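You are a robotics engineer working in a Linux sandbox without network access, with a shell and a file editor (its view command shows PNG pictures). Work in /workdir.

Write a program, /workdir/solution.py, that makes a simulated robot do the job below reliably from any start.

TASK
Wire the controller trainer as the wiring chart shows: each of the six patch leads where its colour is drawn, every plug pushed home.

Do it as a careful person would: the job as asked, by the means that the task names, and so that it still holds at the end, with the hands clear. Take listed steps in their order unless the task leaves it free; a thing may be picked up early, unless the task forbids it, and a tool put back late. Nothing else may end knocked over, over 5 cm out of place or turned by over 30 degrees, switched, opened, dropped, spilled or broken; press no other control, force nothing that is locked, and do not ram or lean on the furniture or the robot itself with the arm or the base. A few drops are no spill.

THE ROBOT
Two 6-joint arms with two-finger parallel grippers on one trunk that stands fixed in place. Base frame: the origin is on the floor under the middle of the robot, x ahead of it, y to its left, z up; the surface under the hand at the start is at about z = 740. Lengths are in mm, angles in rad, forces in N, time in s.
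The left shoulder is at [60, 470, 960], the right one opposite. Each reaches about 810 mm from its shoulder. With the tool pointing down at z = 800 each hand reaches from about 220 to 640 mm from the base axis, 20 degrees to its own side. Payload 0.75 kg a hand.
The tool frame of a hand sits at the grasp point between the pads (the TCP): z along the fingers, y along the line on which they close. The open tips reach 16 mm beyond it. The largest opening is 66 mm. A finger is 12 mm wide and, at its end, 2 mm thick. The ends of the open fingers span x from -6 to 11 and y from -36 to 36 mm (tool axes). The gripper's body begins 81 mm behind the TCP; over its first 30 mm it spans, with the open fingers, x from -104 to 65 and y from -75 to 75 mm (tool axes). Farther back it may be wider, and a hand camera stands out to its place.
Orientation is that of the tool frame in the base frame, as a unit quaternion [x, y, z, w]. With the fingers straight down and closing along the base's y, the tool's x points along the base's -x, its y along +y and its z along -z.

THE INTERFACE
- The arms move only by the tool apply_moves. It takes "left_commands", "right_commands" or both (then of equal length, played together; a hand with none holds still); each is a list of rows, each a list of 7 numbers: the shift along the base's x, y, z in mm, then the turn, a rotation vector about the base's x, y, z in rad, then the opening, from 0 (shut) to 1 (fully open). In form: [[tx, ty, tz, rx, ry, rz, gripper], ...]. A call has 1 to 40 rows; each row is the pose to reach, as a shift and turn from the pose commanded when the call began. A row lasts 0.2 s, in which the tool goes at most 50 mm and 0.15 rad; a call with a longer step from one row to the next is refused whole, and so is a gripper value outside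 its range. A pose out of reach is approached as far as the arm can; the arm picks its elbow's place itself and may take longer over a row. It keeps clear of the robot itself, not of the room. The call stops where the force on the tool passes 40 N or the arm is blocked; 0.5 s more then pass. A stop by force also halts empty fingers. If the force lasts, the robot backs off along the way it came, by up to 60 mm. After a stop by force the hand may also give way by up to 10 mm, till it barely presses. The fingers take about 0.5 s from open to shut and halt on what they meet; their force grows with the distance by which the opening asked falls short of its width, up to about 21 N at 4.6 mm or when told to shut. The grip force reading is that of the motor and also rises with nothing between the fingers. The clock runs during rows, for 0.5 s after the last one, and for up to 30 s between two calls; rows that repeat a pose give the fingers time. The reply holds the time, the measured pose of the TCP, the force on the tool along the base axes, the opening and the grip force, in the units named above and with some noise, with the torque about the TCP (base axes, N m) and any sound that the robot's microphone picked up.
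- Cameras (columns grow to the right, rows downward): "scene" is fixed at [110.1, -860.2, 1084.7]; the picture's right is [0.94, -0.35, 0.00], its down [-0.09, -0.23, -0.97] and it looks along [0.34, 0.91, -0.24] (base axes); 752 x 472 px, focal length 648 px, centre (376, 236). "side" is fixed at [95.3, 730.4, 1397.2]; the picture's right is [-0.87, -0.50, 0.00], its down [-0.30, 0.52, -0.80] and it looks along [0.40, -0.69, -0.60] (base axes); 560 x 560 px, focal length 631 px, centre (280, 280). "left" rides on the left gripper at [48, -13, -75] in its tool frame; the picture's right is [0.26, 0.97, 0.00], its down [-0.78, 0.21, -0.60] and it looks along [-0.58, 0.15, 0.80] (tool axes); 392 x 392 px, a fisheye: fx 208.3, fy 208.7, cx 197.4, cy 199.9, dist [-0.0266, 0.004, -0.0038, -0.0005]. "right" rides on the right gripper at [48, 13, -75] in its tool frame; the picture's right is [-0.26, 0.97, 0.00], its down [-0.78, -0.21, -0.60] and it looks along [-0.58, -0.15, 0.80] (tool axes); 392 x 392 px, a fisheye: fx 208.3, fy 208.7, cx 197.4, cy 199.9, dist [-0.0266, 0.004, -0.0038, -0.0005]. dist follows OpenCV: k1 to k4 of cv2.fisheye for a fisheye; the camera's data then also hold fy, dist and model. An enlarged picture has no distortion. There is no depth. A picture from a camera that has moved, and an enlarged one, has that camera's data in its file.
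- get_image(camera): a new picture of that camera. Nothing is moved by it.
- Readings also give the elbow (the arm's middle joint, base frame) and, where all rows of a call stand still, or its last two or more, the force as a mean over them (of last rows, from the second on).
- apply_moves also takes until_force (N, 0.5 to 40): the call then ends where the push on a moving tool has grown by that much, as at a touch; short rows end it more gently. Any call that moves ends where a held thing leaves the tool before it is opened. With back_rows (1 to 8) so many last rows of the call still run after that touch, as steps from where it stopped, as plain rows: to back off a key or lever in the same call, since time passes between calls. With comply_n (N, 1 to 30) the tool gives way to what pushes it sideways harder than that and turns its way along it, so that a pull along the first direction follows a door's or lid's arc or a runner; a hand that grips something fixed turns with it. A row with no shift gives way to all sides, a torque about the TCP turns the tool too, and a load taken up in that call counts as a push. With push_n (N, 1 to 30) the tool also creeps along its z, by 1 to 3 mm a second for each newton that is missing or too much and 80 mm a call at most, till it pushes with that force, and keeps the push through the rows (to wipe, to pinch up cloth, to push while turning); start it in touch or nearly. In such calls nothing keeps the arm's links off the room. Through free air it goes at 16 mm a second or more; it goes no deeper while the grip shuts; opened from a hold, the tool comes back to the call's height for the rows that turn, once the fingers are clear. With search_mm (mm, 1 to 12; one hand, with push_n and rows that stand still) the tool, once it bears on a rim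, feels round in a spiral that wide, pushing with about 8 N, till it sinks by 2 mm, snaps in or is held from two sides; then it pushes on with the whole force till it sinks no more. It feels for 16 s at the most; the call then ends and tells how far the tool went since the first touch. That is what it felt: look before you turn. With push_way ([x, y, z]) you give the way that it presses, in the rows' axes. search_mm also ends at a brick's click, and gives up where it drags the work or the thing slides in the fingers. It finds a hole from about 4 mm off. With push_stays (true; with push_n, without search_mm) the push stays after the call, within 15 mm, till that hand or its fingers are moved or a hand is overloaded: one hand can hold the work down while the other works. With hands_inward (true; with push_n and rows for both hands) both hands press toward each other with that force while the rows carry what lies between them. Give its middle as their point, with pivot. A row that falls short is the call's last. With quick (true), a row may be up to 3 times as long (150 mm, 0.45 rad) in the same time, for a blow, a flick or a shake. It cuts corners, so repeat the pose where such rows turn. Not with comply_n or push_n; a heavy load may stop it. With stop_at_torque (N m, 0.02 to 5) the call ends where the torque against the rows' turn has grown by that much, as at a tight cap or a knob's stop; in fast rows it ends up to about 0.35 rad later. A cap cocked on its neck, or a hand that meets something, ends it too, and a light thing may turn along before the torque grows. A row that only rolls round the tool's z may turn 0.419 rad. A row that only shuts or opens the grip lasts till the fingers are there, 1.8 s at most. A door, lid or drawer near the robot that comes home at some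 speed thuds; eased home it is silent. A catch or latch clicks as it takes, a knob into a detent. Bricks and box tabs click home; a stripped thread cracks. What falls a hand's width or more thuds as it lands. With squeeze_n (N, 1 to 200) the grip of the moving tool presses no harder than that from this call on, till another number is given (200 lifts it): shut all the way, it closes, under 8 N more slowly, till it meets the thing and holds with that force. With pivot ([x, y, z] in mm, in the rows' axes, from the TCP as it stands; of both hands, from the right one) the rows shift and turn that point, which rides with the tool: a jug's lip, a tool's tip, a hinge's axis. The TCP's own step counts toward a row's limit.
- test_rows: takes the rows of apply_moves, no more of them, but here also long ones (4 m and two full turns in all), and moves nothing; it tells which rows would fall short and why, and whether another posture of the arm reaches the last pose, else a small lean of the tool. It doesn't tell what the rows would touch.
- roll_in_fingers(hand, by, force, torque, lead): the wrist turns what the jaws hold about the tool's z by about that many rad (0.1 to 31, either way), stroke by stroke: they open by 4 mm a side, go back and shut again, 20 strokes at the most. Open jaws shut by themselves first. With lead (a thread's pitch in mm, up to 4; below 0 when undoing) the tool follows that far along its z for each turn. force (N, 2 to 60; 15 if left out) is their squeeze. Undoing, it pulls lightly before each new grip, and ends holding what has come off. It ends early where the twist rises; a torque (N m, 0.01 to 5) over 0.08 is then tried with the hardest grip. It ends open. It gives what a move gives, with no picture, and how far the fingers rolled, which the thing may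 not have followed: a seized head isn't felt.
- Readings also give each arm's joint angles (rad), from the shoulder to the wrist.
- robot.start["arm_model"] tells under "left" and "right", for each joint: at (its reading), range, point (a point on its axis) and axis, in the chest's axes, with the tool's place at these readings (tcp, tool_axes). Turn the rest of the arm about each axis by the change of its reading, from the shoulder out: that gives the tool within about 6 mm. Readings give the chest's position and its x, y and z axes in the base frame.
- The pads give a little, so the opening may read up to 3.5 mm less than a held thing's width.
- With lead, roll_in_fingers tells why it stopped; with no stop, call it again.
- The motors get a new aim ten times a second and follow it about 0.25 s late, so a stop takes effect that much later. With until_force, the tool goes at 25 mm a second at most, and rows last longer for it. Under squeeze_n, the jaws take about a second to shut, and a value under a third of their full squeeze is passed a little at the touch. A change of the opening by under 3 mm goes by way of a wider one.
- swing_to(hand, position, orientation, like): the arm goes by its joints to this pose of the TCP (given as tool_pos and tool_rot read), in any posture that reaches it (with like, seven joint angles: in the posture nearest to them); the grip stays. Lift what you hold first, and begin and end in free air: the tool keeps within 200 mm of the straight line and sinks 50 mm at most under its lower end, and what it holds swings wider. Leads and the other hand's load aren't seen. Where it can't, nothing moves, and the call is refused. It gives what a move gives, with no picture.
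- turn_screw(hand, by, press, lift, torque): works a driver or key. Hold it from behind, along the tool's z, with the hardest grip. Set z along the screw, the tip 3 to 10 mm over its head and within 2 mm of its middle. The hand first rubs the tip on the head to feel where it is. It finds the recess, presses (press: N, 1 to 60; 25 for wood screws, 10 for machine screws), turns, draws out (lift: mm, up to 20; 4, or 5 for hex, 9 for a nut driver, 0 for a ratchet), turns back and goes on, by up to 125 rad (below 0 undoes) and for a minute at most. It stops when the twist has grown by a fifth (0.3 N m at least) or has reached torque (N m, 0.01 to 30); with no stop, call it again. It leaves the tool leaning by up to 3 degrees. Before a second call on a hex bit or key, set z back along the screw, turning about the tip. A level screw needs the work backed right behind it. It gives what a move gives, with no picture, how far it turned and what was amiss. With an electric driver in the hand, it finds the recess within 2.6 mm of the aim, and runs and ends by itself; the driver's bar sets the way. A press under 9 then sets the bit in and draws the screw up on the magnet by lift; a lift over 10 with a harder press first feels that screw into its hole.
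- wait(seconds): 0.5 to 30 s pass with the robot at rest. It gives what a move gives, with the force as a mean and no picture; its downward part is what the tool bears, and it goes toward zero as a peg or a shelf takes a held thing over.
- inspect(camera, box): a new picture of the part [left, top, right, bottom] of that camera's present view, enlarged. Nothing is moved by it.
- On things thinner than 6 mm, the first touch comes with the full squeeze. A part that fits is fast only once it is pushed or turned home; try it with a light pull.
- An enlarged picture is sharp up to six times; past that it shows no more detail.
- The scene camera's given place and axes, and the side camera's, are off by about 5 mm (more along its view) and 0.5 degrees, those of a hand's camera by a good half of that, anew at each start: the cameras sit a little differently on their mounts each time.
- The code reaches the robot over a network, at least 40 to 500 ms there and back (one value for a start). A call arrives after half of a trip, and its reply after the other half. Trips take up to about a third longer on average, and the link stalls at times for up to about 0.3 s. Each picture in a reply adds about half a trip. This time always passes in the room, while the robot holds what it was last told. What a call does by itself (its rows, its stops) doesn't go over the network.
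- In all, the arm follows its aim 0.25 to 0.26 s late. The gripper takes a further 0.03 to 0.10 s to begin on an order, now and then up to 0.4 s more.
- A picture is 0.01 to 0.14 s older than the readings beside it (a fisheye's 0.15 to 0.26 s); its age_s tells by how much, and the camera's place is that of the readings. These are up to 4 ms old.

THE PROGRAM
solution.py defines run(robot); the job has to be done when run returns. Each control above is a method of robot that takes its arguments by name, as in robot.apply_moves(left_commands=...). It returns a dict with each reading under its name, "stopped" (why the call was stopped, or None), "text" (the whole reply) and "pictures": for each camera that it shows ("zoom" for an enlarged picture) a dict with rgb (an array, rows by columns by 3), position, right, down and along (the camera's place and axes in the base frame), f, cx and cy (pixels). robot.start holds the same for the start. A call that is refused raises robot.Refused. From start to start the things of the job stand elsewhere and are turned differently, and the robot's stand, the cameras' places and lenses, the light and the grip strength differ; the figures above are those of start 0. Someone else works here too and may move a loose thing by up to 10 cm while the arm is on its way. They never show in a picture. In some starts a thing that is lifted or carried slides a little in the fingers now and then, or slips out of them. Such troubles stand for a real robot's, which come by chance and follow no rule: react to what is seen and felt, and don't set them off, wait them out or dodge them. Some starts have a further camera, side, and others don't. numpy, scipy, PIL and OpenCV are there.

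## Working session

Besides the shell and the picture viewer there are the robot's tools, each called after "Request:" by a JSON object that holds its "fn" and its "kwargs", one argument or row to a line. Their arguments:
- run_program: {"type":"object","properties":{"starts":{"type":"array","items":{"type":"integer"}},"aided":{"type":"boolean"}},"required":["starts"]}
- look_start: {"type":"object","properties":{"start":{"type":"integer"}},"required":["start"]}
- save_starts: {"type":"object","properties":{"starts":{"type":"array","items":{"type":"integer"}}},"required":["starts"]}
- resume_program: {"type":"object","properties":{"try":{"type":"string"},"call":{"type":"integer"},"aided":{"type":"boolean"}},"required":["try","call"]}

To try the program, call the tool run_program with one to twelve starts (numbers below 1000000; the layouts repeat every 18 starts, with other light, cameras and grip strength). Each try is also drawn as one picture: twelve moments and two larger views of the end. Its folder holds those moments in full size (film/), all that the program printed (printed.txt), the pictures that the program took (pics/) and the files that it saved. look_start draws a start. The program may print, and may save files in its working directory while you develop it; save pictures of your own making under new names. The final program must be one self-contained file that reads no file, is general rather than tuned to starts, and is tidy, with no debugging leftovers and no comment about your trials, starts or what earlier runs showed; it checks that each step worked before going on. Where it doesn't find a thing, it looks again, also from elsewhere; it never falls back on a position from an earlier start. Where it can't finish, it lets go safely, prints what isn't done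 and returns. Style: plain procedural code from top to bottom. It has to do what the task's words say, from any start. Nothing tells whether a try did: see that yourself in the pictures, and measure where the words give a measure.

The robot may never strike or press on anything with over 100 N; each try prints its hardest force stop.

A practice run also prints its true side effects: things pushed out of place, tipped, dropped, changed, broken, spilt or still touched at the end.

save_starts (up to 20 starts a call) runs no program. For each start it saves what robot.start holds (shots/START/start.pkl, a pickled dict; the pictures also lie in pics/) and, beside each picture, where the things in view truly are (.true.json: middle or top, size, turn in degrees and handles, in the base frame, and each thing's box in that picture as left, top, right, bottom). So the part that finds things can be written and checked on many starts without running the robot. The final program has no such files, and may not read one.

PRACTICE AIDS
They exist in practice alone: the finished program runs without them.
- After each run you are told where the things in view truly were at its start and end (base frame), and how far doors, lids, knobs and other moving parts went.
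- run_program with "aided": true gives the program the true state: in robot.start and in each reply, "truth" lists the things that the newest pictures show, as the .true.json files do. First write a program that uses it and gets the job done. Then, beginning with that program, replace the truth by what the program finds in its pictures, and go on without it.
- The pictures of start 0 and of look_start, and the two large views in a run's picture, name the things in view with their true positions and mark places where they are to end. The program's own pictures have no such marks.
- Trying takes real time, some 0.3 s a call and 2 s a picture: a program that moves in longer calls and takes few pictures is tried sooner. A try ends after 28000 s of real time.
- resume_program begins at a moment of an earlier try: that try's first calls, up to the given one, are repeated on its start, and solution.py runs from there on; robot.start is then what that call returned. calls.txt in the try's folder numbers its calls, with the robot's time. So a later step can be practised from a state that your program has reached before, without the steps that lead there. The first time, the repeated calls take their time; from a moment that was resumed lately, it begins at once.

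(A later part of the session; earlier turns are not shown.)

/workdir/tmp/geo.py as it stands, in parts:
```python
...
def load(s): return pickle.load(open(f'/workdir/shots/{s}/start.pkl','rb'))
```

View /workdir/tmp/a.png

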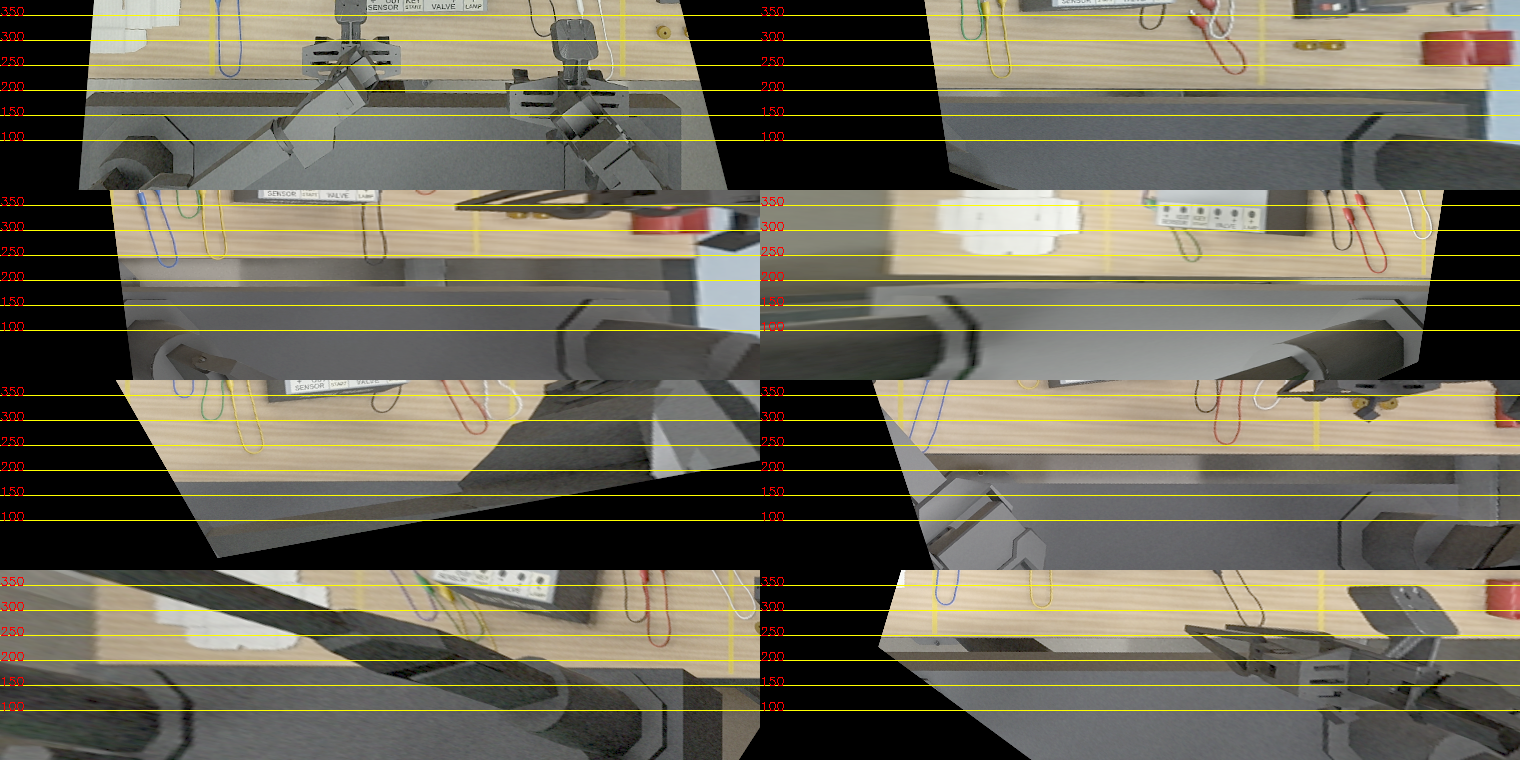

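```bash
mkdir -p /workdir/dev; cd /workdir/dev; cat > p1.py <<'E'
"""Wires the controller trainer with six patch leads, as its wiring chart shows."""
import cv2
import numpy as np
from scipy import ndimage
from scipy.optimize import least_squares
from scipy.spatial.transform import Rotation

UP = np.array([0.0, 0.0, 1.0])
SIDE = {"left": 1, "right": -1}
OTHER = {"left": "right", "right": "left"}
OPENING = 66.0

JOINT_LOW = np.array([-3.054, -1.815, 0.035, -3.054, -1.832, -3.054])
JOINT_HIGH = np.array([3.054, 1.221, 3.106, 3.054, 2.199, 3.054])
FRICTION = np.array([0.002, 0.015, 0.005, 0.002, 0.002, 0.002])  # lag of each joint behind its aim
UPPER_ARM, ELBOW_BEND, FOREARM, HAND_LENGTH = 305.85, 0.196, 300.0, 199.7

TABLE_Z, PANEL_Z = 740.0, 790.0
PANEL_HALF = np.array([93.0, 134.0])
RING = 9.0
# Sockets in the panel's frame: the far row from left to right, then the near row.
SOCKETS = np.array([[x, (2.5 - column) * 42, 0] for x in (46.0, -46.0) for column in range(6)])

state = {}


# ---------------------------------------------------------------- geometry

def unit(v):
    return np.asarray(v, float) / np.linalg.norm(v, axis=-1, keepdims=True)


def turn(vector):
    return Rotation.from_rotvec(vector).as_matrix()


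def turn_of(matrix):
    return Rotation.from_matrix(matrix).as_rotvec()


def about_z(a):
    c, s = np.cos(a), np.sin(a)
    return np.array([[c, -s, 0], [s, c, 0], [0, 0, 1]])


def about_y(a):
    c, s = np.cos(a), np.sin(a)
    return np.array([[c, 0, s], [0, 1, 0], [-s, 0, c]])


def wrap(a):
    return (a + np.pi) % (2 * np.pi) - np.pi


def heading(v):
    return np.arctan2(v[1], v[0])


def tool_axes(azimuth, lean):
    """Fingers down, leaning towards the azimuth, with the hand's camera on the underside."""
    return about_z(azimuth) @ about_y(np.pi - lean)


# ---------------------------------------------------------------- the arms

def shoulder(hand):
    return np.array([60.0, 470.0 * SIDE[hand], 960.0])


def arm_links(hand, q):
    """Elbow, wrist and tool axes at these joint angles."""
    s = -SIDE[hand]
    waist = about_z(s * q[0])
    elbow = shoulder(hand) + UPPER_ARM * (waist @ about_y(q[1] + ELBOW_BEND))[:, 2]
    forearm = waist @ about_y(q[1] + q[2])
    axes = forearm @ about_z(s * q[3]) @ about_y(q[4]) @ about_z(s * q[5])
    return elbow, elbow + FOREARM * forearm[:, 2], axes


def forward(hand, q):
    _, wrist, axes = arm_links(hand, q)
    return wrist + HAND_LENGTH * axes[:, 2], axes


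def wrist_joints(hand, wrist):
    """The first three joint angles that bring the wrist here, or as near as the arm reaches."""
    w = wrist - shoulder(hand)
    d = np.clip(np.linalg.norm(w), 60, UPPER_ARM + FOREARM - 0.1)
    lift = np.arccos((UPPER_ARM ** 2 + d * d - FOREARM ** 2) / (2 * UPPER_ARM * d))
    bend = np.arccos((UPPER_ARM ** 2 + FOREARM ** 2 - d * d) / (2 * UPPER_ARM * FOREARM))
    slope = np.arctan2(np.hypot(w[0], w[1]), w[2])
    return np.array([-SIDE[hand] * heading(w), slope - lift - ELBOW_BEND, np.pi - bend + ELBOW_BEND])


def inverse(hand, place, axes, like=None):
    """Joint angles for a tool pose: with the wrist bent forward, or else nearest to like."""
    s = -SIDE[hand]
    q = wrist_joints(hand, place - HAND_LENGTH * axes[:, 2])
    m = (about_z(s * q[0]) @ about_y(q[1] + q[2])).T @ axes
    wrist = np.array([s * np.arctan2(m[1, 2], m[0, 2]), np.arccos(np.clip(m[2, 2], -1, 1)),
                      s * np.arctan2(m[2, 1], -m[2, 0])])
    if like is not None:
        options = [like[3:] + wrap(w - like[3:]) for w in (wrist, wrist * [1, -1, 1] + [np.pi, 0, np.pi])]
        wrist = min(options, key=lambda w: np.abs(w - like[3:]).sum())
    return np.r_[q, wrist]


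def read_pose(hand):
    reading = state["reading"]
    return np.array(reading[hand + "_tool_pos"]), Rotation.from_quat(reading[hand + "_tool_rot"]).as_matrix()


def read_joints(hand):
    like = np.delete(state["reading"][hand + "_joint angles"], 2)
    return inverse(hand, *read_pose(hand), like)


def width(hand):
    return state["reading"][hand + "_gripper_width"]


def send(hand, aims, **options):
    """Plays tool poses, counted from the pose that is read; tells whether all of them ran."""
    base = read_pose(hand)
    for first in range(0, len(aims), 40):
        part = aims[first:first + 40]
        rows = [np.r_[place - base[0], turn_of(axes @ base[1].T), state["gap"][hand] / OPENING].tolist()
                for place, axes in part]
        state["reading"] = state["robot"].apply_moves(**{hand + "_commands": rows}, **options)
        if state["reading"]["stopped"]:
            return False
        base = part[-1]
    return True


def follow(hand, path, pace=1.0, **options):
    """Runs through joint angles. Each joint is led by its friction, and let off at the end."""
    path = np.vstack([read_joints(hand), path])
    led = path[1:] + FRICTION * np.clip(np.diff(path, axis=0) / 0.0005, -1, 1)
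    corners = [path[0], *led, led[-1], led[-1], led[-1], path[-1]]
    aims = []
    for a, b in zip(corners, corners[1:]):
        steps = 1
        while True:
            poses = [forward(hand, q) for q in np.linspace(a, b, steps + 1)]
            if all(np.linalg.norm(p[0] - n[0]) < 45 * pace and np.linalg.norm(turn_of(p[1] @ n[1].T)) < 0.145
                   for p, n in zip(poses, poses[1:])):
                break
            steps += 1
        aims += poses[1:]
    return send(hand, aims, **options)


def set_gap(hand, gap):
    state["gap"][hand] = gap
    send(hand, [read_pose(hand)] * 2)


# ---------------------------------------------------------------- pictures

def camera_in_tool(hand):
    """Place and axes (as columns: right, down, along) of a hand's camera in its tool frame."""
    start = state["robot"].start
    picture = state["first_pictures"][hand]
    axes = Rotation.from_quat(start[hand + "_tool_rot"]).as_matrix()
    camera = np.array([picture["right"], picture["down"], picture["along"]]).T
    return np.array([48.0, -13.0 * SIDE[hand], -75.0]), turn(turn_of(axes.T @ camera))


def project(view, points):
    p = (points - view["place"]) @ view["axes"]
    return view["centre"] + view["f"] * p[..., :2] / np.maximum(p[..., 2:], 1e-3)


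def rays(view, pixels):
    flat = (pixels - view["centre"]) / view["f"]
    return unit(np.concatenate([flat, np.ones_like(flat[..., :1])], -1) @ view["axes"].T)


def sample(image, pixels):
    """Image values at pixel places (a two-dimensional array of them)."""
    p = np.clip(pixels - 0.5, -5, 5000).astype(np.float32)
    return cv2.remap(image, p[..., 0], p[..., 1], cv2.INTER_LINEAR)
E
cd /workdir; cat > solution.py <<'E'
import sys, pickle; sys.path.insert(0,'/workdir/dev')
from p1 import *
np.set_printoptions(precision=2,suppress=True,linewidth=160)
def run(robot):
    state.update(robot=robot,reading=robot.start,gap=dict(left=66,right=66),first_pictures=robot.start['pictures'])
    import importlib.util
    sys.path.insert(0,'/workdir/tmp')
    tr=pickle.load(open('/workdir/tmp/trainers.pkl','rb')); print(tr)
E
python -c "
import pickle; print(pickle.load(open('/workdir/tmp/trainers.pkl','rb')))"; cat tmp/t2.py; cat shots/2/pics/*left.json | head -50; grep -h -o 'trainer[^,]*' runs/*/printed.txt | sort | uniq -c | head
```

```text
{0: (array([475.7541394 ,  15.77867675, 787.22063665]), np.float64(0.10471975511965978)), 1: (array([406.30619284,  20.89781623, 789.47979746]), np.float64(0.0)), 2: (array([474.94726181, -28.40093232, 793.83114072]), np.float64(0.03490658503988659)), 3: (array([459.25503626,  30.17365112, 780.2369917 ]), np.float64(-0.03490658503988659)), 4: (array([398.0869433 ,  89.52395277, 772.88222168]), np.float64(0.06981317007977318)), 5: (array([ 473.05296425, -138.57712902,  786.16758816]), np.float64(-0.20943951023931956)), 6: (array([397.959404  ,  34.17952677, 779.84870846]), np.float64(0.10471975511965978)), 7: (array([462.8181352 ,  79.40305344, 803.18777119]), np.float64(0.13962634015954636)), 8: (array([462.52666514, -71.31215555, 779.84459217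]), np.float64(0.0)), 9: (array([403.02990155,  41.30487241, 763.19720006]), np.float64(-0.06981317007977318)), 10: (array([441.60354218,  21.13327989, 785.69284121]), np.float64(0.03490658503988659)), 11: (array([500.95726158, -98.11503094, 788.95070693]), np.float64(-0.03490658503988659)), 12: (array([ 485.53405311, -134.07831073,  789.13484631]), np.float64(-0.03490658503988659)), 13: (array([482.64689772,   7.82791733, 786.63766064]), np.float64(0.10471975511965978)), 14: (array([437.93138214, -90.93916501, 790.92919879]), np.float64(0.0)), 15: (array([4.19432234e+02, 5.20972254e-01, 7.73199269e+02]), np.float64(-0.13962634015954636)), 16: (array([404.06585352,  43.53443928, 789.14561766]), np.float64(0.0)), 17: (array([467.39282273,  28.97682322, 792.9106292 ]), np.float64(0.10471975511965978))}
from geo import *
from scipy.optimize import least_squares
from scipy import ndimage as ni
def sockets(x,y,a,z,sp=42,rw=92):
    L=np.array([[r*rw/2,(2.5-k)*sp] for r in (1,-1) for k in range(6)])
    c,s=np.cos(a),np.sin(a); return np.c_[L@np.array([[c,s],[-s,c]])+[x,y],np.full(12,z)]
def find(c,z=785):
    res=2; im=ortho(c,z,200,750,-400,400,res).astype(np.float32).max(-1); im=np.log(im+8)
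    R=np.tanh(cv2.GaussianBlur(im,(0,0),6)-cv2.GaussianBlur(im,(0,0),2.5))
    best=(-9,)
    for a in np.radians(np.arange(-20,21,2)):
        K=np.zeros((121,141),np.float32)
        for p in sockets(0,0,a,0): K[60-int(round(p[0]/res)),70-int(round(p[1]/res))]=1
        S=cv2.filter2D(R,-1,K,borderType=cv2.BORDER_CONSTANT); i,j=np.unravel_index(S.argmax(),S.shape)
        best=max(best,(S.max()/12,750-i*res,400-j*res,a))
    return best
if __name__=='__main__':
  import pickle; out={}
  for s in range(18):
    d=load(s); o=[]
    for k in ('scene','side','left','right'):
        c=d['pictures'][k]; b=find(c); o.append(b)
    print(s,' | '.join(f'{b[0]:.2f} {b[1]} {b[2]} {np.degrees(b[3]):.0f}' for b in o))
    # height: where scene and side agree
    A=[]
    for k,b in zip(('scene','side'),o):
        c=d['pictures'][k]; v=np.array([b[1],b[2],785.])-c['position']; A.append((c['position'],v/np.linalg.norm(v)))
    M=sum(np.eye(3)-np.outer(v,v) for p,v in A); P=np.linalg.solve(M,sum((np.eye(3)-np.outer(v,v))@p for p,v in A)); print('    ',P.round())
    out[s]=(P,o[1][3])
  pickle.dump(out,open('trainers.pkl','wb'))
{"position": [291.3, 89.6, 1095.0], "right": [-0.2535, 0.9673, 0.0116], "down": [0.7815, 0.1978, 0.5917], "along": [0.57, 0.1591, -0.8061], "f": 208.3, "cx": 197.4, "cy": 199.9, "fy": 208.7, "dist": [-0.0266, 0.004, -0.0038, -0.0005], "model": "fisheye", "age_s": 0.166}
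```

```bash
cd /workdir/dev; python - <<'E'
s=open('p1.py').read()
a=s.index('def camera_in_tool'); b=s.index('def project')
s=s[:a]+'''def mount(hand):
    """Place and axes (as columns: right, down, along) of a hand's camera in its tool frame."""
    swing = about_z(np.radians(-15 * SIDE[hand]))
    return swing @ [50.0, 0, -75], swing @ about_y(-0.6435) @ about_z(np.pi / 2)


def look(hand, points):
    """An enlarged picture from the hand's camera that just takes in these points."""
    place, axes = read_pose(hand)
    offset, camera = mount(hand)
    view = dict(hand=hand, place=place + axes @ offset, axes=axes @ camera)
    lens = state["lens"][hand]
    d = unit((np.atleast_2d(points) - view["place"]) @ view["axes"])
    off_axis = np.minimum(np.arccos(d[:, 2:]), 0.95)
    pixels = [lens["cx"], lens["cy"]] + lens["f"] * off_axis * unit(d[:, :2] + 1e-9)
    size = lens["rgb"].shape[0]
    half = np.clip(np.ptp(pixels, axis=0).max() / 2, size / 12, size / 2.6)
    middle = np.clip((pixels.min(0) + pixels.max(0)) / 2, half + 1, size - half - 1)
    box = [int(v) for v in np.r_[middle - half, middle + half]]
    picture = state["robot"].inspect(camera=hand, box=box)["pictures"]["zoom"]
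    view.update(rgb=picture["rgb"], f=picture["f"], centre=np.array([picture["cx"], picture["cy"]]))
    state['raw']=picture
    return view


'''+s[b:]
open('p1.py','w').write(s)
from p1 import *
print(mount('left'),mount('right'))
E
cd /workdir; cat > solution.py <<'E'
import sys, pickle, os; sys.path.insert(0,'/workdir/dev')
from p1 import *
np.set_printoptions(precision=2,suppress=True,linewidth=160)
def run(robot):
    state.update(robot=robot,reading=robot.start,gap=dict(left=66,right=66),lens=robot.start['pictures'])
    s=int(os.getcwd().split('start')[-1]); C=pickle.load(open('/workdir/tmp/trainers.pkl','rb'))[s][0]; C[2]=790
    rng=np.random.default_rng(s); log=[]
    for h in SIDE: follow(h,[inverse(h,np.array([330,420*SIDE[h],1020.]),tool_axes(0,0))])
    for h in SIDE:
        off,cam=mount(h); n=0
        while n<12:
            kind=n%3
            az=rng.uniform(-1.4,0.6)*SIDE[h]; lean=(0,0.73,0.85)[kind]+rng.uniform(-.1,.1); R=tool_axes(az,lean)
            if kind==1: R=R@about_z(np.pi)
            d=R@unit([(-.15,-.5,-.15)[kind],0,1]); dist=rng.uniform(230,330)
            P=C-dist*d-R@off
            if P[2]<870 or P[0]>520: continue
            q=inverse(h,P,R)
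            if np.linalg.norm(forward(h,q)[0]-P)>1 or (q<JOINT_LOW+.1).any() or (q>JOINT_HIGH-.1).any() or q[4]<.3 or q[2]<.5: 
                if rng.random()<0.01: n+=1
                continue
            path=np.linspace(read_joints(h),q,20)
            if min(forward(h,p)[0][2] for p in path)<860 or max(forward(h,p)[0][0] for p in path)>540: continue
            ok=follow(h,[q]); e=[read_joints(h)-q]; pe=[read_pose(h)[0]-P]
            if n%2==0:
                for k in range(2):
                    P=P+rng.uniform(-4,4,3); q=inverse(h,P,R,q); follow(h,[q]); e.append(read_joints(h)-q); pe.append(read_pose(h)[0]-P)
            print(h,n,ok,'q',q,*[f'{np.round(a*1000)} {b}' for a,b in zip(e,pe)],sep='\n   ')
            v=look(h,C+np.array([[x,y,0] for x in (-100,100) for y in (-150,150)])); v['q']=read_joints(h); v['raw']=state['raw']; v['kind']=kind; log.append(v); n+=1
        follow(h,[inverse(h,np.array([330,420*SIDE[h],1020.]),tool_axes(0,0))])
    pickle.dump(log,open('log.pkl','wb')); print('\n'*3)
E
```

```text
(array([ 48.29629131, -12.94095226, -75.        ]), array([[ 2.58819045e-01, -7.72741304e-01, -5.79554639e-01],
       [ 9.65925826e-01,  2.07055408e-01,  1.55291197e-01],
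       [ 3.67393497e-17, -5.99999113e-01,  8.00000665e-01]])) (array([ 48.29629131,  12.94095226, -75.        ]), array([[-2.58819045e-01, -7.72741304e-01, -5.79554639e-01],
       [ 9.65925826e-01, -2.07055408e-01, -1.55291197e-01],
       [ 3.67393497e-17, -5.99999113e-01,  8.00000665e-01]]))
```

Request:
{"fn": "run_program", "kwargs": {
  "starts": [0,1,3,14],
  "aided": true
}}

```text
start 0: the program ran to its end; ended at 135 s after 52 calls; force stops 0; side effects: none; picture: runs/010_start0/film.png
truly, at the start (base frame, mm): red patch lead middle [368.0, -323.0, 742.0]; red plug middle [447.0, -251.0, 746.0], turned -59.0 degrees; red plug middle [483.0, -278.0, 746.0], turned -62.0 degrees; blue patch lead middle [468.0, 337.0, 742.0]; blue plug middle [566.0, 371.0, 746.0], turned -84.0 degrees; blue plug middle [595.0, 330.0, 746.0], turned -84.0 degrees; black patch lead middle [422.0, -152.0, 742.0]; black plug middle [524.0, -172.0, 746.0], turned -116.0 degrees; black plug middle [527.0, -221.0, 746.0], turned -116.0 degrees; yellow patch lead middle [334.0, 186.0, 742.0]; yellow plug middle [427.0, 232.0, 746.0], turned -76.0 degrees; yellow plug middle [460.0, 196.0, 746.0], turned -76.0 degrees; green patch lead middle [411.0, 262.0, 742.0]; green plug middle [510.0, 279.0, 746.0], turned -86.0 degrees; green plug middle [537.0, 237.0, 746.0], turned -86.0 degrees; white patch lead middle [400.0, -366.0, 757.0]
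truly, at the end (base frame, mm): red patch lead middle [368.0, -323.0, 742.0]; red plug middle [447.0, -251.0, 746.0], turned -59.0 degrees; red plug middle [483.0, -278.0, 746.0], turned -62.0 degrees; blue patch lead middle [468.0, 337.0, 742.0]; blue plug middle [566.0, 371.0, 746.0], turned -84.0 degrees; blue plug middle [595.0, 330.0, 746.0], turned -84.0 degrees; black patch lead middle [422.0, -152.0, 742.0]; black plug middle [524.0, -172.0, 746.0], turned -116.0 degrees; black plug middle [527.0, -221.0, 746.0], turned -116.0 degrees; yellow patch lead middle [334.0, 186.0, 742.0]; yellow plug middle [427.0, 232.0, 746.0], turned -76.0 degrees; yellow plug middle [460.0, 196.0, 746.0], turned -76.0 degrees; green patch lead middle [411.0, 262.0, 742.0]; green plug middle [510.0, 279.0, 746.0], turned -86.0 degrees; green plug middle [537.0, 237.0, 746.0], turned -86.0 degrees; white patch lead middle [400.0, -366.0, 757.0]
  -2.  -0.  13.   4. -11.] [0.18 1.17 0.21]
   [ 2.  5. -4. -8.  0.  3.] [ 0.31 -1.5  -0.63]
left
   4
   True
   q
   [0.72 0.2  1.63 0.39 0.62 2.58]
   [ 10.  24. -54. -74.  78.  83.] [-0.52 -0.93 -2.48]
   [-2.  1. -3.  5. -6. -3.] [ 1.75 -0.58  1.52]
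   [-1.  0.  4.  3.  6. -2.] [-1.42  0.83 -2.3 ]
left
   5
   True
   q
   [ 1.32  0.9   0.85 -0.87  1.55  1.79]
   [ -9.  -3. -23.  40.  14. -55.] [-0.49  0.68  2.64]
left
   7
   True
   q
   [ 1.09  0.53  1.2  -0.63  1.06 -1.97]
   [  6.  43. -64.  16.  70. -12.] [-1.14 -1.84 -6.2 ]
left
   8
   True
   q
   [ 0.52  0.02  2.29  1.65  0.4  -1.98]
   [  12.  -35.  -41. -279.  -33.  317.] [ 2.22  0.42 13.29]
   [  1.  -3.  -0. -34.  -5.  37.] [-1.28  0.77 -0.72]
   [ -3.  -0.   4.  16.   5. -17.] [-0.29  0.6  -0.24]
left
   10
   True
   q
   [ 1.09  0.84  0.6  -0.6   1.49 -1.9 ]
   [ -8.  52. -79.  27.  47. -45.] [ 1.5  -1.37 -9.14]
   [-1. 10. -0.  2. -2. -5.] [ 0.34 -0.51 -6.17]
   [ 2. -2. -5. -2.  3.  2.] [-0.82 -0.6   2.94]
left
   11
   True
   q
   [ 1.35  0.42  1.51 -0.85  1.18  1.7 ]
   [ -3.  15. -55.  44.  71. -47.] [-0.87  2.49  5.39]
right
   1
   True
   q
   [0.67 0.43 1.59 0.91 0.61 1.85]
   [  3.  12.  -6. -54.  13.  53.] [-1.81 -2.29 -9.31]
right
   2
   True
   q
   [ 0.49  0.31  1.86  1.17  0.66 -1.69]
   [   1.   13.  -48. -114.   38.  111.] [1.25 0.41 0.24]
   [  0.   0.   2.   7.  -2. -12.] [ 0.04  0.35 -0.06]
   [ -0.  -1.  -3. -12.   5.  14.] [-0.43 -0.26  0.33]
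right
   4
   True
   q
   [ 1.15  0.88  0.77 -0.72  1.3  -1.76]
   [ -8.  17. -37.  39.  20. -60.] [ 0.24  0.43 -3.05]
   [-0. 18.  4. -4. -4.  7.] [  0.16  -0.64 -11.99]
   [  2.   3. -16.   6.  10.  -8.] [-1.01  1.33  2.76]
right
   5
   True
   q
   [ 1.08  0.14  2.19 -1.74  0.38  2.04]
   [   8.  -28.  -58.  346.   33. -326.] [ 2.03 -0.39 15.79]
right
   7
   True
   q
   [ 1.23  0.82  0.71 -0.81  1.45 -1.75]
   [ -2.  47. -95.  29.  62. -51.] [-1.58  1.32 -2.59]
right
   8
   True
   q
   [ 1.38  0.82  0.92 -0.85  1.49  1.73]
   [ -6.  36. -51.  20.  44. -24.] [ 0.74 -1.94 -7.05]
   [ 1.  4.  2. -2. -2.  7.] [-0.07  0.16 -2.62]
   [-0. -8. 12.  2. -7. -4.] [-0.25 -0.74  0.82]
right
   10
   True
   q
   [ 1.08  0.5   1.48 -0.81  0.65 -1.94]
   [  7.  20. -55.  55.  78. -35.] [-0.69  0.29  0.67]
   [  0.   4. -10.  -4.   3.   1.] [1.37 1.56 1.7 ]
   [-0. -2.  4. -1. -1.  2.] [-0.31 -0.78 -0.1 ]
right
   11
   True
   q
   [ 1.34  0.83  1.02 -0.92  1.39  1.78]
   [ -7.  14. -60.  42.  54. -57.] [-0.17 -1.88  5.16]

start 1: the program ran to its end; ended at 167 s after 64 calls; force stops 0; side effects: none; picture: runs/010_start1/film.png
truly, at the start (base frame, mm): red patch lead middle [303.0, -269.0, 743.0]; red plug middle [400.0, -234.0, 746.0], turned -82.0 degrees; red plug middle [429.0, -273.0, 746.0], turned -85.0 degrees; blue patch lead middle [437.0, 350.0, 742.0]; blue plug middle [526.0, 373.0, 746.0], turned -67.0 degrees; blue plug middle [565.0, 343.0, 746.0], turned -67.0 degrees; black patch lead middle [379.0, -157.0, 742.0]; black plug middle [482.0, -168.0, 746.0], turned -109.0 degrees; black plug middle [491.0, -216.0, 746.0], turned -109.0 degrees; yellow patch lead middle [271.0, 228.0, 742.0]; yellow plug middle [375.0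, 236.0, 746.0], turned -98.0 degrees; yellow plug middle [392.0, 190.0, 746.0], turned -98.0 degrees; green patch lead middle [307.0, 327.0, 742.0]; green plug middle [411.0, 332.0, 746.0], turned -100.0 degrees; green plug middle [427.0, 286.0, 746.0], turned -100.0 degrees; white patch lead middle [352.0, -321.0, 743.0]
truly, at the end (base frame, mm): red patch lead middle [303.0, -269.0, 743.0]; red plug middle [400.0, -234.0, 746.0], turned -82.0 degrees; red plug middle [429.0, -273.0, 746.0], turned -85.0 degrees; blue patch lead middle [437.0, 350.0, 742.0]; blue plug middle [526.0, 373.0, 746.0], turned -67.0 degrees; blue plug middle [565.0, 343.0, 746.0], turned -67.0 degrees; black patch lead middle [379.0, -157.0, 742.0]; black plug middle [482.0, -168.0, 746.0], turned -109.0 degrees; black plug middle [491.0, -216.0, 746.0], turned -109.0 degrees; yellow patch lead middle [271.0, 228.0, 742.0]; yellow plug middle [375.0, 236.0, 746.0], turned -98.0 degrees; yellow plug middle [392.0, 190.0, 746.0], turned -98.0 degrees; green patch lead middle [307.0, 327.0, 742.0]; green plug middle [411.0, 332.0, 746.0], turned -100.0 degrees; green plug middle [427.0, 286.0, 746.0], turned -100.0 degrees; white patch lead middle [352.0, -321.0, 743.0]
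   5
   True
   q
   [ 1.43  0.73  1.19 -0.86  1.47  1.94]
   [ -6.  18. -51.  27.  46. -40.] [-0.04  0.44  2.84]
left
   6
   True
   q
   [ 0.89  0.81  0.64  0.01  1.64 -0.13]
   [  -5.   60. -113.   18.   80.   26.] [ 0.08 -1.29 -0.45]
   [ 0. 12. 12. -4. -8. -4.] [  0.33   0.77 -10.04]
   [-2. -3. -2.  0.  4. -1.] [0.42 0.99 2.57]
left
   7
   True
   q
   [0.7  0.16 1.79 0.74 0.71 1.99]
   [  14.   18.  -72. -112.   76.  129.] [-0.16 -2.56  5.25]
left
   8
   True
   q
   [ 1.4   0.65  1.26 -0.82  1.41  1.88]
   [ -5. -13.   2.  29.   4. -48.] [-1.75  2.48  2.42]
   [-1. -1.  4.  0. -6. -0.] [ 0.24 -0.06 -1.09]
   [-1.  4.  2. -3. -2.  1.] [ 0.74  0.39 -2.24]
left
   9
   True
   q
   [ 0.89  0.83  0.59  0.    1.67 -0.02]
   [  -5.   60. -132.   18.   90.   25.] [ 0.43 -1.5   5.07]
left
   10
   True
   q
   [ 1.22  0.72  0.79 -0.64  1.57 -1.68]
   [ -5.  57. -70.  23.  48. -36.] [  0.08  -2.39 -13.08]
   [-0.  1. -6.  0.  5. -6.] [0.07 0.   1.29]
   [  1. -15.   0.  -1.   2.   1.] [-0.56  0.88  8.32]
left
   11
   True
   q
   [ 0.51  0.18  2.02  1.08  0.68 -1.67]
   [  6.  -9.  -3. -54. -12.  82.] [0.19 2.31 0.51]
right
   1
   True
   q
   [ 1.09  0.35  1.46 -0.36  0.77 -2.53]
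   [ -1.  24. -18.   8.  36. -14.] [ 0.71 -1.93 -9.96]
right
   2
   True
   q
   [ 0.72  0.28  1.89  0.95  0.49 -1.34]
   [  10.    4.  -29. -146.   24.  158.] [-0.52 -1.12 -1.41]
   [ 2.  1. -3. -2.  2.  8.] [-0.4   0.97  0.34]
   [-1.  1. -2. -3.  2.  6.] [ 0.37  0.01 -0.05]
right
   4
   True
   q
   [ 1.22  0.67  1.1  -0.66  1.15 -1.8 ]
   [-13.  11. -41.  54.  34. -74.] [ 0.8  -0.48  1.03]
   [-1. -1. -1.  3.  0. -4.] [ 0.15 -0.2   0.27]
   [ 1.  1. -4. -1.  2. -2.] [0.12 0.55 1.2 ]
right
   5
   True
   q
   [ 0.78  0.25  1.99  1.1   0.3  -1.36]
   [  15.   -0.  -19. -216.    3.  245.] [-1.57 -0.55 -1.54]
right
   7
   True
   q
   [ 1.21  0.64  1.14 -0.65  1.13 -1.82]
   [-14.  24. -59.  58.  49. -75.] [ 1.63 -0.12 -0.88]
right
   8
   True
   q
   [ 1.39  0.13  1.93 -0.93  0.83  1.56]
   [ -4.  15. -52.  74.  55. -75.] [0.55 0.87 3.03]
   [ 3.  3. -2. -5.  6.  9.] [-0.37  0.25 -0.13]
   [-2. -2.  1.  9. -4. -7.] [-0.32 -0.5  -0.46]
right
   10
   True
   q
   [ 1.02  0.34  1.68 -0.17  0.44 -2.89]
   [  8.  17. -43. -17.  82.  27.] [-0.86 -0.75 -1.96]
   [-0.  8.  1.  4. -4. -0.] [-0.02  0.36 -4.33]
   [-2. -2.  2.  6. -2. -8.] [ 0.27 -0.31  0.63]
right
   11
   True
   q
   [ 1.59  0.67  1.25 -0.94  1.46  1.93]
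   [-11.   0. -40.  40.  20. -64.] [0.89 1.06 5.42]

start 3: the program ran to its end; ended at 137 s after 52 calls; force stops 0; side effects: none; picture: runs/010_start3/film.png
truly, at the start (base frame, mm): red patch lead middle [470.0, -289.0, 744.0]; red plug middle [558.0, -238.0, 746.0], turned -74.0 degrees; red plug middle [596.0, -267.0, 746.0], turned -76.0 degrees; blue patch lead middle [297.0, 342.0, 742.0]; blue plug middle [387.0, 395.0, 746.0], turned -72.0 degrees; blue plug middle [423.0, 361.0, 746.0], turned -72.0 degrees; black patch lead middle [302.0, -178.0, 742.0]; black plug middle [399.0, -144.0, 746.0], turned -83.0 degrees; black plug middle [428.0, -183.0, 746.0], turned -83.0 degrees; yellow patch lead middle [318.0, 214.0, 742.0]; yellow plug middle [416.0, 249.0, 746.0], turned -83.0 degrees; yellow plug middle [444.0, 210.0, 746.0], turned -83.0 degrees; green patch lead middle [416.0, 283.0, 742.0]; green plug middle [511.0, 325.0, 746.0], turned -78.0 degrees; green plug middle [543.0, 288.0, 746.0], turned -78.0 degrees; white patch lead middle [503.0, -335.0, 742.0]
truly, at the end (base frame, mm): red patch lead middle [470.0, -289.0, 744.0]; red plug middle [558.0, -238.0, 746.0], turned -74.0 degrees; red plug middle [596.0, -267.0, 746.0], turned -76.0 degrees; blue patch lead middle [297.0, 342.0, 742.0]; blue plug middle [387.0, 395.0, 746.0], turned -72.0 degrees; blue plug middle [423.0, 361.0, 746.0], turned -72.0 degrees; black patch lead middle [302.0, -178.0, 742.0]; black plug middle [399.0, -144.0, 746.0], turned -83.0 degrees; black plug middle [428.0, -183.0, 746.0], turned -83.0 degrees; yellow patch lead middle [318.0, 214.0, 742.0]; yellow plug middle [416.0, 249.0, 746.0], turned -83.0 degrees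; yellow plug middle [444.0, 210.0, 746.0], turned -83.0 degrees; green patch lead middle [416.0, 283.0, 742.0]; green plug middle [511.0, 325.0, 746.0], turned -78.0 degrees; green plug middle [543.0, 288.0, 746.0], turned -78.0 degrees; white patch lead middle [503.0, -335.0, 742.0]
 1.25]
   [ 2. -3.  1.  7. -2. -2.] [-0.18 -1.06  1.58]
   [ 0. -2. -0. -7.  1.  6.] [-0.43  0.44  0.31]
left
   4
   True
   q
   [ 1.13  0.49  1.44 -0.81  0.94 -1.72]
   [-11.   6. -14.  42.  12. -59.] [ 1.25  2.38 -3.01]
   [-0. -0. -3.  2. -4.  1.] [ 0.2  -1.31  0.98]
   [-1. 12. -3. -1. -1. -4.] [ 0.67 -0.26 -5.48]
left
   5
   True
   q
   [ 1.24  0.31  2.03 -1.42  0.73  2.07]
   [   2.   -8.  -35.  121.   24. -116.] [-1.47  1.15  4.45]
left
   7
   True
   q
   [ 1.02  0.34  1.71 -0.76  0.53 -2.06]
   [  1.  14. -41.  78.  63. -67.] [-0.17  0.59 -0.81]
left
   8
   True
   q
   [ 1.34  0.29  1.91 -1.13  0.91  1.91]
   [ -8.   9. -42.  77.  26. -78.] [ 0.97 -0.64  1.08]
   [-0.  3. -3. -4. -0. -3.] [ 0.7  -0.96 -0.03]
   [ 0. -5.  5.  2. -4.  1.] [-0.91  0.53  0.5 ]
left
   10
   True
   q
   [ 1.1   0.42  1.33 -0.63  1.03 -1.99]
   [ -1.  32. -60.  30.  64. -23.] [ 0.4  -1.27 -1.34]
   [-2. 13. -1.  2. -7. -4.] [ 0.97 -1.34 -6.72]
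   [ 1.  0.  3. -0.  1. -5.] [-0.87  0.28 -1.05]
left
   11
   True
   q
   [ 1.26  0.26  1.81 -0.92  0.89  1.62]
   [ -5.   2. -54.  83.  69. -83.] [-0.4   1.97  7.98]
right
   1
   True
   q
   [ 1.22  0.67  0.91 -0.72  1.28 -1.87]
   [ -8.  29. -31.  28.  25. -23.] [  1.27  -0.19 -10.39]
right
   2
   True
   q
   [ 1.21  0.16  2.01 -1.17  0.55  1.6 ]
   [   3.   -1.  -34.  121.   47. -117.] [-0.18 -1.99  3.15]
   [ 2. -0. -2. -3.  4.  2.] [-0.01  0.41  0.86]
   [ 3.  0.  4.  8.  2. -7.] [-1.65 -1.04 -2.13]
right
   4
   True
   q
   [0.82 0.25 1.55 0.35 0.63 2.64]
   [ 11.  24. -56. -73.  70.  92.] [ 0.37  1.85 -1.14]
   [ 1.  9. -3. -6. -2.  5.] [ 1.16  0.88 -3.93]
   [-3.  2. -1.  2.  4. -7.] [ 0.62 -0.76 -1.36]
right
   5
   True
   q
   [ 1.23  0.3   1.99 -1.46  0.6   1.96]
   [  -9.  -34.  -31.  182.   -7. -205.] [-1.28 -1.7  11.33]
right
   7
   True
   q
   [0.85 0.41 1.28 0.21 0.84 2.8 ]
   [ 10.  32. -47. -37.  57.  46.] [-0.75  2.14 -6.81]
right
   8
   True
   q
   [ 1.31  0.34  1.92 -1.34  0.72  1.94]
   [ -15.   -9.  -28.  125.   -8. -144.] [ 0.82 -1.62  1.01]
   [  2. -10.   5.  -9.   4.  10.] [-0.25 -0.66  4.43]
   [ 1.  1.  7.  2.  0. -8.] [-1.17 -2.13 -2.95]
right
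   10
   True
   q
   [ 1.21  0.43  1.37 -0.8   0.92 -1.88]
   [ -0.  38. -75.  51.  67. -49.] [ 0.95  3.51 -2.1 ]
   [ -2.  14. -10.   7.   2.  -3.] [ 1.2   1.4  -5.29]
   [ 3.  2.  1. -2.  3.  4.] [-1.03 -0.06 -1.44]
right
   11
   True
   q
   [ 1.45  0.57  1.35 -0.92  1.26  1.77]
   [ -9.   6. -65.  54.  61. -60.] [ 0.79 -1.17 10.64]

start 14: the program ran to its end; ended at 153 s after 64 calls; force stops 0; side effects: none; picture: runs/010_start14/film.png
truly, at the start (base frame, mm): red patch lead middle [491.0, -372.0, 744.0]; red plug middle [565.0, -301.0, 746.0], turned -61.0 degrees; red plug middle [607.0, -327.0, 746.0], turned -61.0 degrees; blue patch lead middle [278.0, 325.0, 742.0]; blue plug middle [378.0, 352.0, 746.0], turned -88.0 degrees; blue plug middle [404.0, 309.0, 746.0], turned -88.0 degrees; black patch lead middle [364.0, -353.0, 742.0]; black plug middle [457.0, -308.0, 746.0], turned -77.0 degrees; black plug middle [490.0, -344.0, 746.0], turned -77.0 degrees; yellow patch lead middle [415.0, 82.0, 742.0]; yellow plug middle [509.0, 125.0, 746.0], turned -78.0 degrees; yellow plug middle [541.0, 88.0, 746.0], turned -78.0 degrees; green patch lead middle [454.0, 166.0, 742.0]; green plug middle [526.0, 241.0, 746.0], turned -57.0 degrees; green plug middle [570.0, 218.0, 746.0], turned -57.0 degrees; white patch lead middle [267.0, -480.0, 742.0]
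truly, at the end (base frame, mm): red patch lead middle [491.0, -372.0, 744.0]; red plug middle [565.0, -301.0, 746.0], turned -61.0 degrees; red plug middle [607.0, -327.0, 746.0], turned -61.0 degrees; blue patch lead middle [278.0, 325.0, 742.0]; blue plug middle [378.0, 352.0, 746.0], turned -88.0 degrees; blue plug middle [404.0, 309.0, 746.0], turned -88.0 degrees; black patch lead middle [364.0, -353.0, 742.0]; black plug middle [457.0, -308.0, 746.0], turned -77.0 degrees; black plug middle [490.0, -344.0, 746.0], turned -77.0 degrees; yellow patch lead middle [415.0, 82.0, 742.0]; yellow plug middle [509.0, 125.0, 746.0], turned -78.0 degrees; yellow plug middle [541.0, 88.0, 746.0], turned -78.0 degrees; green patch lead middle [454.0, 166.0, 742.0]; green plug middle [526.0, 241.0, 746.0], turned -57.0 degrees; green plug middle [570.0, 218.0, 746.0], turned -57.0 degrees; white patch lead middle [267.0, -480.0, 742.0]
 -37.  77.  53. -74.] [-1.06  3.24 -1.12]
   [ 2. -1. -3. -1.  9.  4.] [-0.07  0.24  1.51]
   [-1. -6.  3.  3. -4. -3.] [-0.15  0.3   1.87]
left
   10
   True
   q
   [0.96 0.44 1.47 0.18 0.46 2.9 ]
   [  9.  33. -67. -66.  86.  82.] [ 0.68 -3.38 -4.21]
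   [-0.  5. -3. -8. -0.  7.] [ 1.09 -0.01 -2.25]
   [ 0.  1.  2. -1. -0.  4.] [-0.29  0.29 -1.29]
left
   11
   True
   q
   [ 0.76  0.22  1.89  0.92  0.41 -1.19]
   [   3.   -7.  -58. -214.   86.  216.] [-1.06  1.44  8.58]
right
   0
   True
   q
   [ 0.75  0.67  0.76  0.01  1.67 -0.32]
   [ -7.  -8.  42.   7. -23.  -5.] [-0.21 -3.45 -8.53]
   [  1.  12. -24.   3.  13.  -2.] [0.48 1.69 0.69]
   [ 2. 20. -9. -3. -0.  4.] [ 1.43  1.8  -8.24]
right
   1
   True
   q
   [ 1.    0.11  1.76 -0.54  0.77 -2.25]
   [-13.  15. -68.  90.  81. -99.] [0.32 0.54 6.76]
right
   2
   True
   q
   [ 1.25  0.5   1.58 -0.88  1.2   1.94]
   [ -5.   3. -21.  41.  31. -42.] [-1.95 -2.81  0.73]
   [-1.  1. -6.  7.  6. -7.] [ 0.15 -0.14  0.41]
   [ 4.  7.  1. -4. -6.  5.] [-1.17  1.6  -3.38]
right
   3
   True
   q
   [0.7  0.74 0.84 0.08 1.61 1.03]
   [ -0.  16. -34.   4.  29.  22.] [0.15 0.88 1.63]
right
   4
   True
   q
   [ 1.13  0.29  1.87 -1.06  0.74 -1.47]
   [  2.  19. -50.  77.  62. -83.] [ 0.92 -0.12  0.68]
   [-2. -2.  4. -4. -3.  1.] [ 0.59 -1.13 -0.14]
   [ 0. -5.  3. 11.  1. -7.] [-1.35 -1.2   0.51]
right
   5
   True
   q
   [ 1.01 -0.09  2.48 -1.83  0.35  2.13]
   [   8.  -15.  -44.  274.   -2. -269.] [0.69 3.14 7.85]
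right
   6
   True
   q
   [ 0.8   0.57  0.97 -0.06  1.55  0.89]
   [  6.  16.  -2. -10.  10.  12.] [-1.6  -0.02 -7.75]
   [-3. 11. -2.  3. -5. -3.] [ 1.71  0.75 -4.8 ]
   [-2. -0.  1. -4.  2. -4.] [ 0.72 -1.51  0.07]
right
   7
   True
   q
   [ 1.15  0.38  1.59 -0.85  1.04 -1.52]
   [ -4.  27. -69.  60.  74. -70.] [0.14 0.43 2.25]
right
   8
   True
   q
   [ 1.16  0.11  2.25 -1.4   0.62  2.  ]
   [   4.  -13.  -33.  128.   30. -118.] [-1.32 -0.82  6.43]
   [-1. -1.  2.  1. -1. -4.] [-0.03 -0.96 -0.43]
   [-0. -1.  3. -1.  2.  0.] [-0.09 -0.98 -0.19]
right
   9
   True
   q
   [ 0.79  0.6   0.83 -0.03  1.68  0.76]
   [  4.  21. -23.  -4.  13.  13.] [ 0.38  2.53 -4.05]
right
   10
   True
   q
   [0.63 0.12 1.76 0.52 0.76 2.25]
   [ 15.  16. -41. -78.  40.  81.] [1.22 0.67 0.22]
   [ 0. -3.  2.  3. -1.  2.] [-0.6   0.1   0.76]
   [-2. -5.  7.  0.  4. -2.] [-1.72 -1.82 -0.61]
right
   11
   True
   q
   [ 1.4   0.38  1.72 -0.92  1.24  1.98]
   [-17. -11.  -7.  32. -11. -60.] [ 2.7  -0.96  1.95]
```

```bash
cd /workdir/runs/010_start14; head -c 1500 calls.txt; echo; head -40 printed.txt; cat /workdir/tmp/t4.py
```

```text
1 3.6 s apply_moves
2 5.9 s apply_moves
3 13.1 s apply_moves
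4 13.2 s inspect
5 18.8 s apply_moves
6 20.4 s apply_moves
7 21.9 s apply_moves
8 22.0 s inspect
9 27.4 s apply_moves
10 28.9 s apply_moves
11 30.5 s apply_moves
12 30.6 s inspect
13 36.2 s apply_moves
14 36.2 s inspect
15 41.6 s apply_moves
16 41.7 s inspect
17 47.7 s apply_moves
18 49.3 s apply_moves
19 50.8 s apply_moves
20 50.9 s inspect
21 56.1 s apply_moves
22 57.7 s apply_moves
23 59.3 s apply_moves
24 59.4 s inspect
25 65.4 s apply_moves
26 65.5 s inspect
27 69.5 s apply_moves
28 72.7 s apply_moves
29 74.3 s apply_moves
30 75.9 s apply_moves
31 75.9 s inspect
32 81.1 s apply_moves
33 81.2 s inspect
34 87.8 s apply_moves
35 89.4 s apply_moves
36 91.0 s apply_moves
37 91.1 s inspect
38 94.1 s apply_moves
39 94.1 s inspect
40 101.4 s apply_moves
41 102.9 s apply_moves
42 104.5 s apply_moves
43 104.5 s inspect
44 110.2 s apply_moves
45 110.2 s inspect
46 114.0 s apply_moves
47 115.6 s apply_moves
48 117.2 s apply_moves
49 117.4 s inspect
50 123.6 s apply_moves
51 123.6 s inspect
52 129.4 s apply_moves
53 131.0 s apply_moves
54 132.6 s apply_moves
55 132.6 s inspect
56 136.4 s apply_moves
57 136.5 s inspect
58 141.1 s apply_moves
59 142.7 s apply_moves
60 144.2 s apply_moves
61 144.3 s inspect
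62 148.9 s apply_moves
63 148.9 s inspect
64 152.7 s apply_moves

left
   1
   True
   q
   [ 1.04  0.5   1.49 -0.27  0.36 -2.8 ]
   [ -2.  12.  -8.  33.  43. -39.] [ -1.45   4.56 -10.31]
left
   2
   True
   q
   [ 0.77  0.33  1.72  0.73  0.51 -1.03]
   [   9.   23.  -59. -131.   64.  145.] [ 0.43 -2.46 -2.23]
   [ 1. -4.  1. -8. -2.  9.] [-0.06  0.24  1.75]
   [ -1.   1.  -2.   7.   8. -13.] [-0.99 -0.31  0.11]
left
   4
   True
   q
   [ 1.23  0.54  1.16 -0.66  0.94 -2.11]
   [-16.  27. -72.  74.  61. -88.] [3.78 0.06 0.58]
   [  1.   6.  10.  -0. -11.   1.] [-1.2  -1.   -6.99]
   [-1.  1. -2.  1. -4. -5.] [ 0.55 -0.72  0.17]
left
   5
   True
   q
   [ 0.85  0.36  1.76  0.67  0.31 -0.84]
   [   7.  -14.  -28. -207.   72.  232.] [-3.03  4.39  4.66]
left
   7
   True
   q
   [ 1.22  0.71  0.87 -0.6   1.13 -2.12]
   [ -10.   67. -146.   63.   99.  -91.] [ 1.97 -4.1   0.24]
left
   8
   True
   q
   [ 1.3   0.5   1.52 -0.94  0.81  1.49]
   [ -2.  10. -37.  77.  53. -74.] [-1.06  3.24 -1.12]
from lib import *
np.set_printoptions(precision=3,suppress=True,linewidth=170)
def jac(h,q):
    P,R=fk(h,q); J=[]
    for i in range(6):
        d=np.zeros(6); d[i]=1e-5; P2,R2=fk(h,q+d); J.append(np.r_[(P2-P)/1e3,rotvec(R2@R.T)]/1e-5)
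    return np.array(J).T
for s in (2,7,12,10):
  data=pickle.load(open(f'/workdir/runs/008_start{s}/data.pkl','rb'))
  for h in ('left','right'):
    A=np.array([a[h] for a,r in data]); Q=np.array([np.array(r[h+'_joint angles'])[[0,1,3,4,5,6]] for a,r in data])
    tau=np.array([jac(h,q).T@np.r_[r[h+'_ft_force'],r[h+'_wrist_torque']] for q,(a,r) in zip(Q,data)])
    E=A-Q; dQ=np.vstack([Q[:1]*0,np.diff(Q,axis=0)]); dA=np.vstack([Q[:1]*0,np.diff(A,axis=0)])
    fkerr=np.array([fk(h,q)[0]-r[h+'_tool_pos'] for q,(a,r) in zip(Q,data)])
    print(s,h,'K',np.array([np.polyfit(E[18:,i],tau[18:,i],1)[0] for i in range(6)]),'tau0',np.array([np.polyfit(E[18:,i],tau[18:,i],1)[1] for i in range(6)]),'fk',fkerr.mean(0),fkerr.std(0))
    for k in range(3):
        sl=slice(18*k+1,18*k+18); o=[]
        for i in range(6):
            m=(dQ[sl,i]>0.006)&(dA[sl,i]>0); n=(dQ[sl,i]<-0.006)&(dA[sl,i]<0)
            o.append(f'{1e3*np.median(E[sl,i][m]):.0f}/{1e3*np.median(E[sl,i][n]):.0f}')
        print('     ',k,o)
    if s==2 and h=='left':
        for a,e,d in zip(dA[18:36],E[18:36],dQ[18:36]): print((a*1e3).round(),(e*1e3).round(),(d*1e3).round())
```

```bash
cd /workdir/dev; cat > rec.py <<'E'
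import pickle, numpy as np
np.set_printoptions(precision=2,suppress=True,linewidth=170)
class Rec:
    def __init__(s,robot): s.r=robot; s.start=robot.start; s.Refused=robot.Refused; s.log=[]; s.truth=robot.start.get('truth'); s.n=0
    def __getattr__(s,name):
        def f(**kw):
            r=getattr(s.r,name)(**kw); s.n+=1
            s.log.append((name,kw,{k:v for k,v in r.items() if k!='pictures'}))
            if r.get('truth'): s.truth=r['truth']
            return r
        return f
    def save(s): pickle.dump(({k:v for k,v in s.start.items() if k!='pictures'},s.log),open('calls.pkl','wb'))
E
cd /workdir; cat > solution.py <<'E'
import sys, pickle, os; sys.path.insert(0,'/workdir/dev')
from p1 import *
from rec import Rec
def run(robot):
    robot=Rec(robot)
    state.update(robot=robot,reading=robot.start,gap=dict(left=66,right=66),lens=robot.start['pictures'])
    for h in SIDE: follow(h,[inverse(h,np.array([330,420*SIDE[h],1020.]),tool_axes(0,0))])
    h='left'
    for q in ([1.04,0.5,1.49,-0.27,0.36,-2.8],[0.77,0.33,1.72,0.73,0.51,-1.03],[1.23,0.54,1.16,-0.66,0.94,-2.11],[0.85,0.36,1.76,0.67,0.31,-0.84],[1.22,0.71,0.87,-0.6,1.13,-2.12],[0.7,0.5,1.0,0,1.64,0.7]):
        q=np.array(q); follow(h,[q]); state['reading']=robot.wait(seconds=1.5); follow(h,[q]); follow(h,[q])
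    robot.save()
E
cat > /workdir/dev/aims.py <<'E'
import sys,pickle,glob
from p1 import *
np.set_printoptions(precision=1,suppress=True,linewidth=170)
st,log=pickle.load(open(glob.glob(f'/workdir/runs/{int(sys.argv[1]):03d}_*')[0]+'/calls.pkl','rb'))
h='left'; state['reading']=st; P,R=read_pose(h)
for name,kw,r in log:
    if h+'_commands' in kw: row=np.array(kw[h+'_commands'][-1]); P=P+row[:3]; R=turn(row[3:6])@R
    if 'left_tool_pos' not in r: continue
    state['reading']=r; q=read_joints(h); Pm,Rm=read_pose(h)
    print(name[:5],len(kw.get(h+'_commands',[])),np.round(q,2),'aim-q',(inverse(h,P,R,q)-q)*1000,'dP',P-Pm,'dR tool',1000*turn_of(Rm.T@R),'F',r[h+'_ft_force'],[x for x in r['text'].split('\n') if not x.startswith(('left_','right_','chest','time_s'))])
E
```

```text
(no output)
```

Request:
{"fn": "run_program", "kwargs": {
  "starts": [14],
  "aided": true
}}

```text
start 14: the program ran to its end; ended at 73 s after 26 calls; force stops 0; side effects: none; picture: runs/011_start14/film.png
truly, at the start (base frame, mm): red patch lead middle [491.0, -372.0, 744.0]; red plug middle [565.0, -301.0, 746.0], turned -61.0 degrees; red plug middle [607.0, -327.0, 746.0], turned -61.0 degrees; blue patch lead middle [278.0, 325.0, 742.0]; blue plug middle [378.0, 352.0, 746.0], turned -88.0 degrees; blue plug middle [404.0, 309.0, 746.0], turned -88.0 degrees; black patch lead middle [364.0, -353.0, 742.0]; black plug middle [457.0, -308.0, 746.0], turned -77.0 degrees; black plug middle [490.0, -344.0, 746.0], turned -77.0 degrees; yellow patch lead middle [415.0, 82.0, 742.0]; yellow plug middle [509.0, 125.0, 746.0], turned -78.0 degrees; yellow plug middle [541.0, 88.0, 746.0], turned -78.0 degrees; green patch lead middle [454.0, 166.0,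 742.0]; green plug middle [526.0, 241.0, 746.0], turned -57.0 degrees; green plug middle [570.0, 218.0, 746.0], turned -57.0 degrees; white patch lead middle [267.0, -480.0, 742.0]
truly, at the end (base frame, mm): red patch lead middle [491.0, -372.0, 744.0]; red plug middle [565.0, -301.0, 746.0], turned -61.0 degrees; red plug middle [607.0, -327.0, 746.0], turned -61.0 degrees; blue patch lead middle [278.0, 325.0, 742.0]; blue plug middle [378.0, 352.0, 746.0], turned -88.0 degrees; blue plug middle [404.0, 309.0, 746.0], turned -88.0 degrees; black patch lead middle [364.0, -353.0, 742.0]; black plug middle [457.0, -308.0, 746.0], turned -77.0 degrees; black plug middle [490.0, -344.0, 746.0], turned -77.0 degrees; yellow patch lead middle [415.0, 82.0, 742.0]; yellow plug middle [509.0, 125.0, 746.0], turned -78.0 degrees; yellow plug middle [541.0, 88.0, 746.0], turned -78.0 degrees; green patch lead middle [454.0, 166.0, 742.0]; green plug middle [526.0, 241.0, 746.0], turned -57.0 degrees; green plug middle [570.0, 218.0, 746.0], turned -57.0 degrees; white patch lead middle [267.0, -480.0, 742.0]
```

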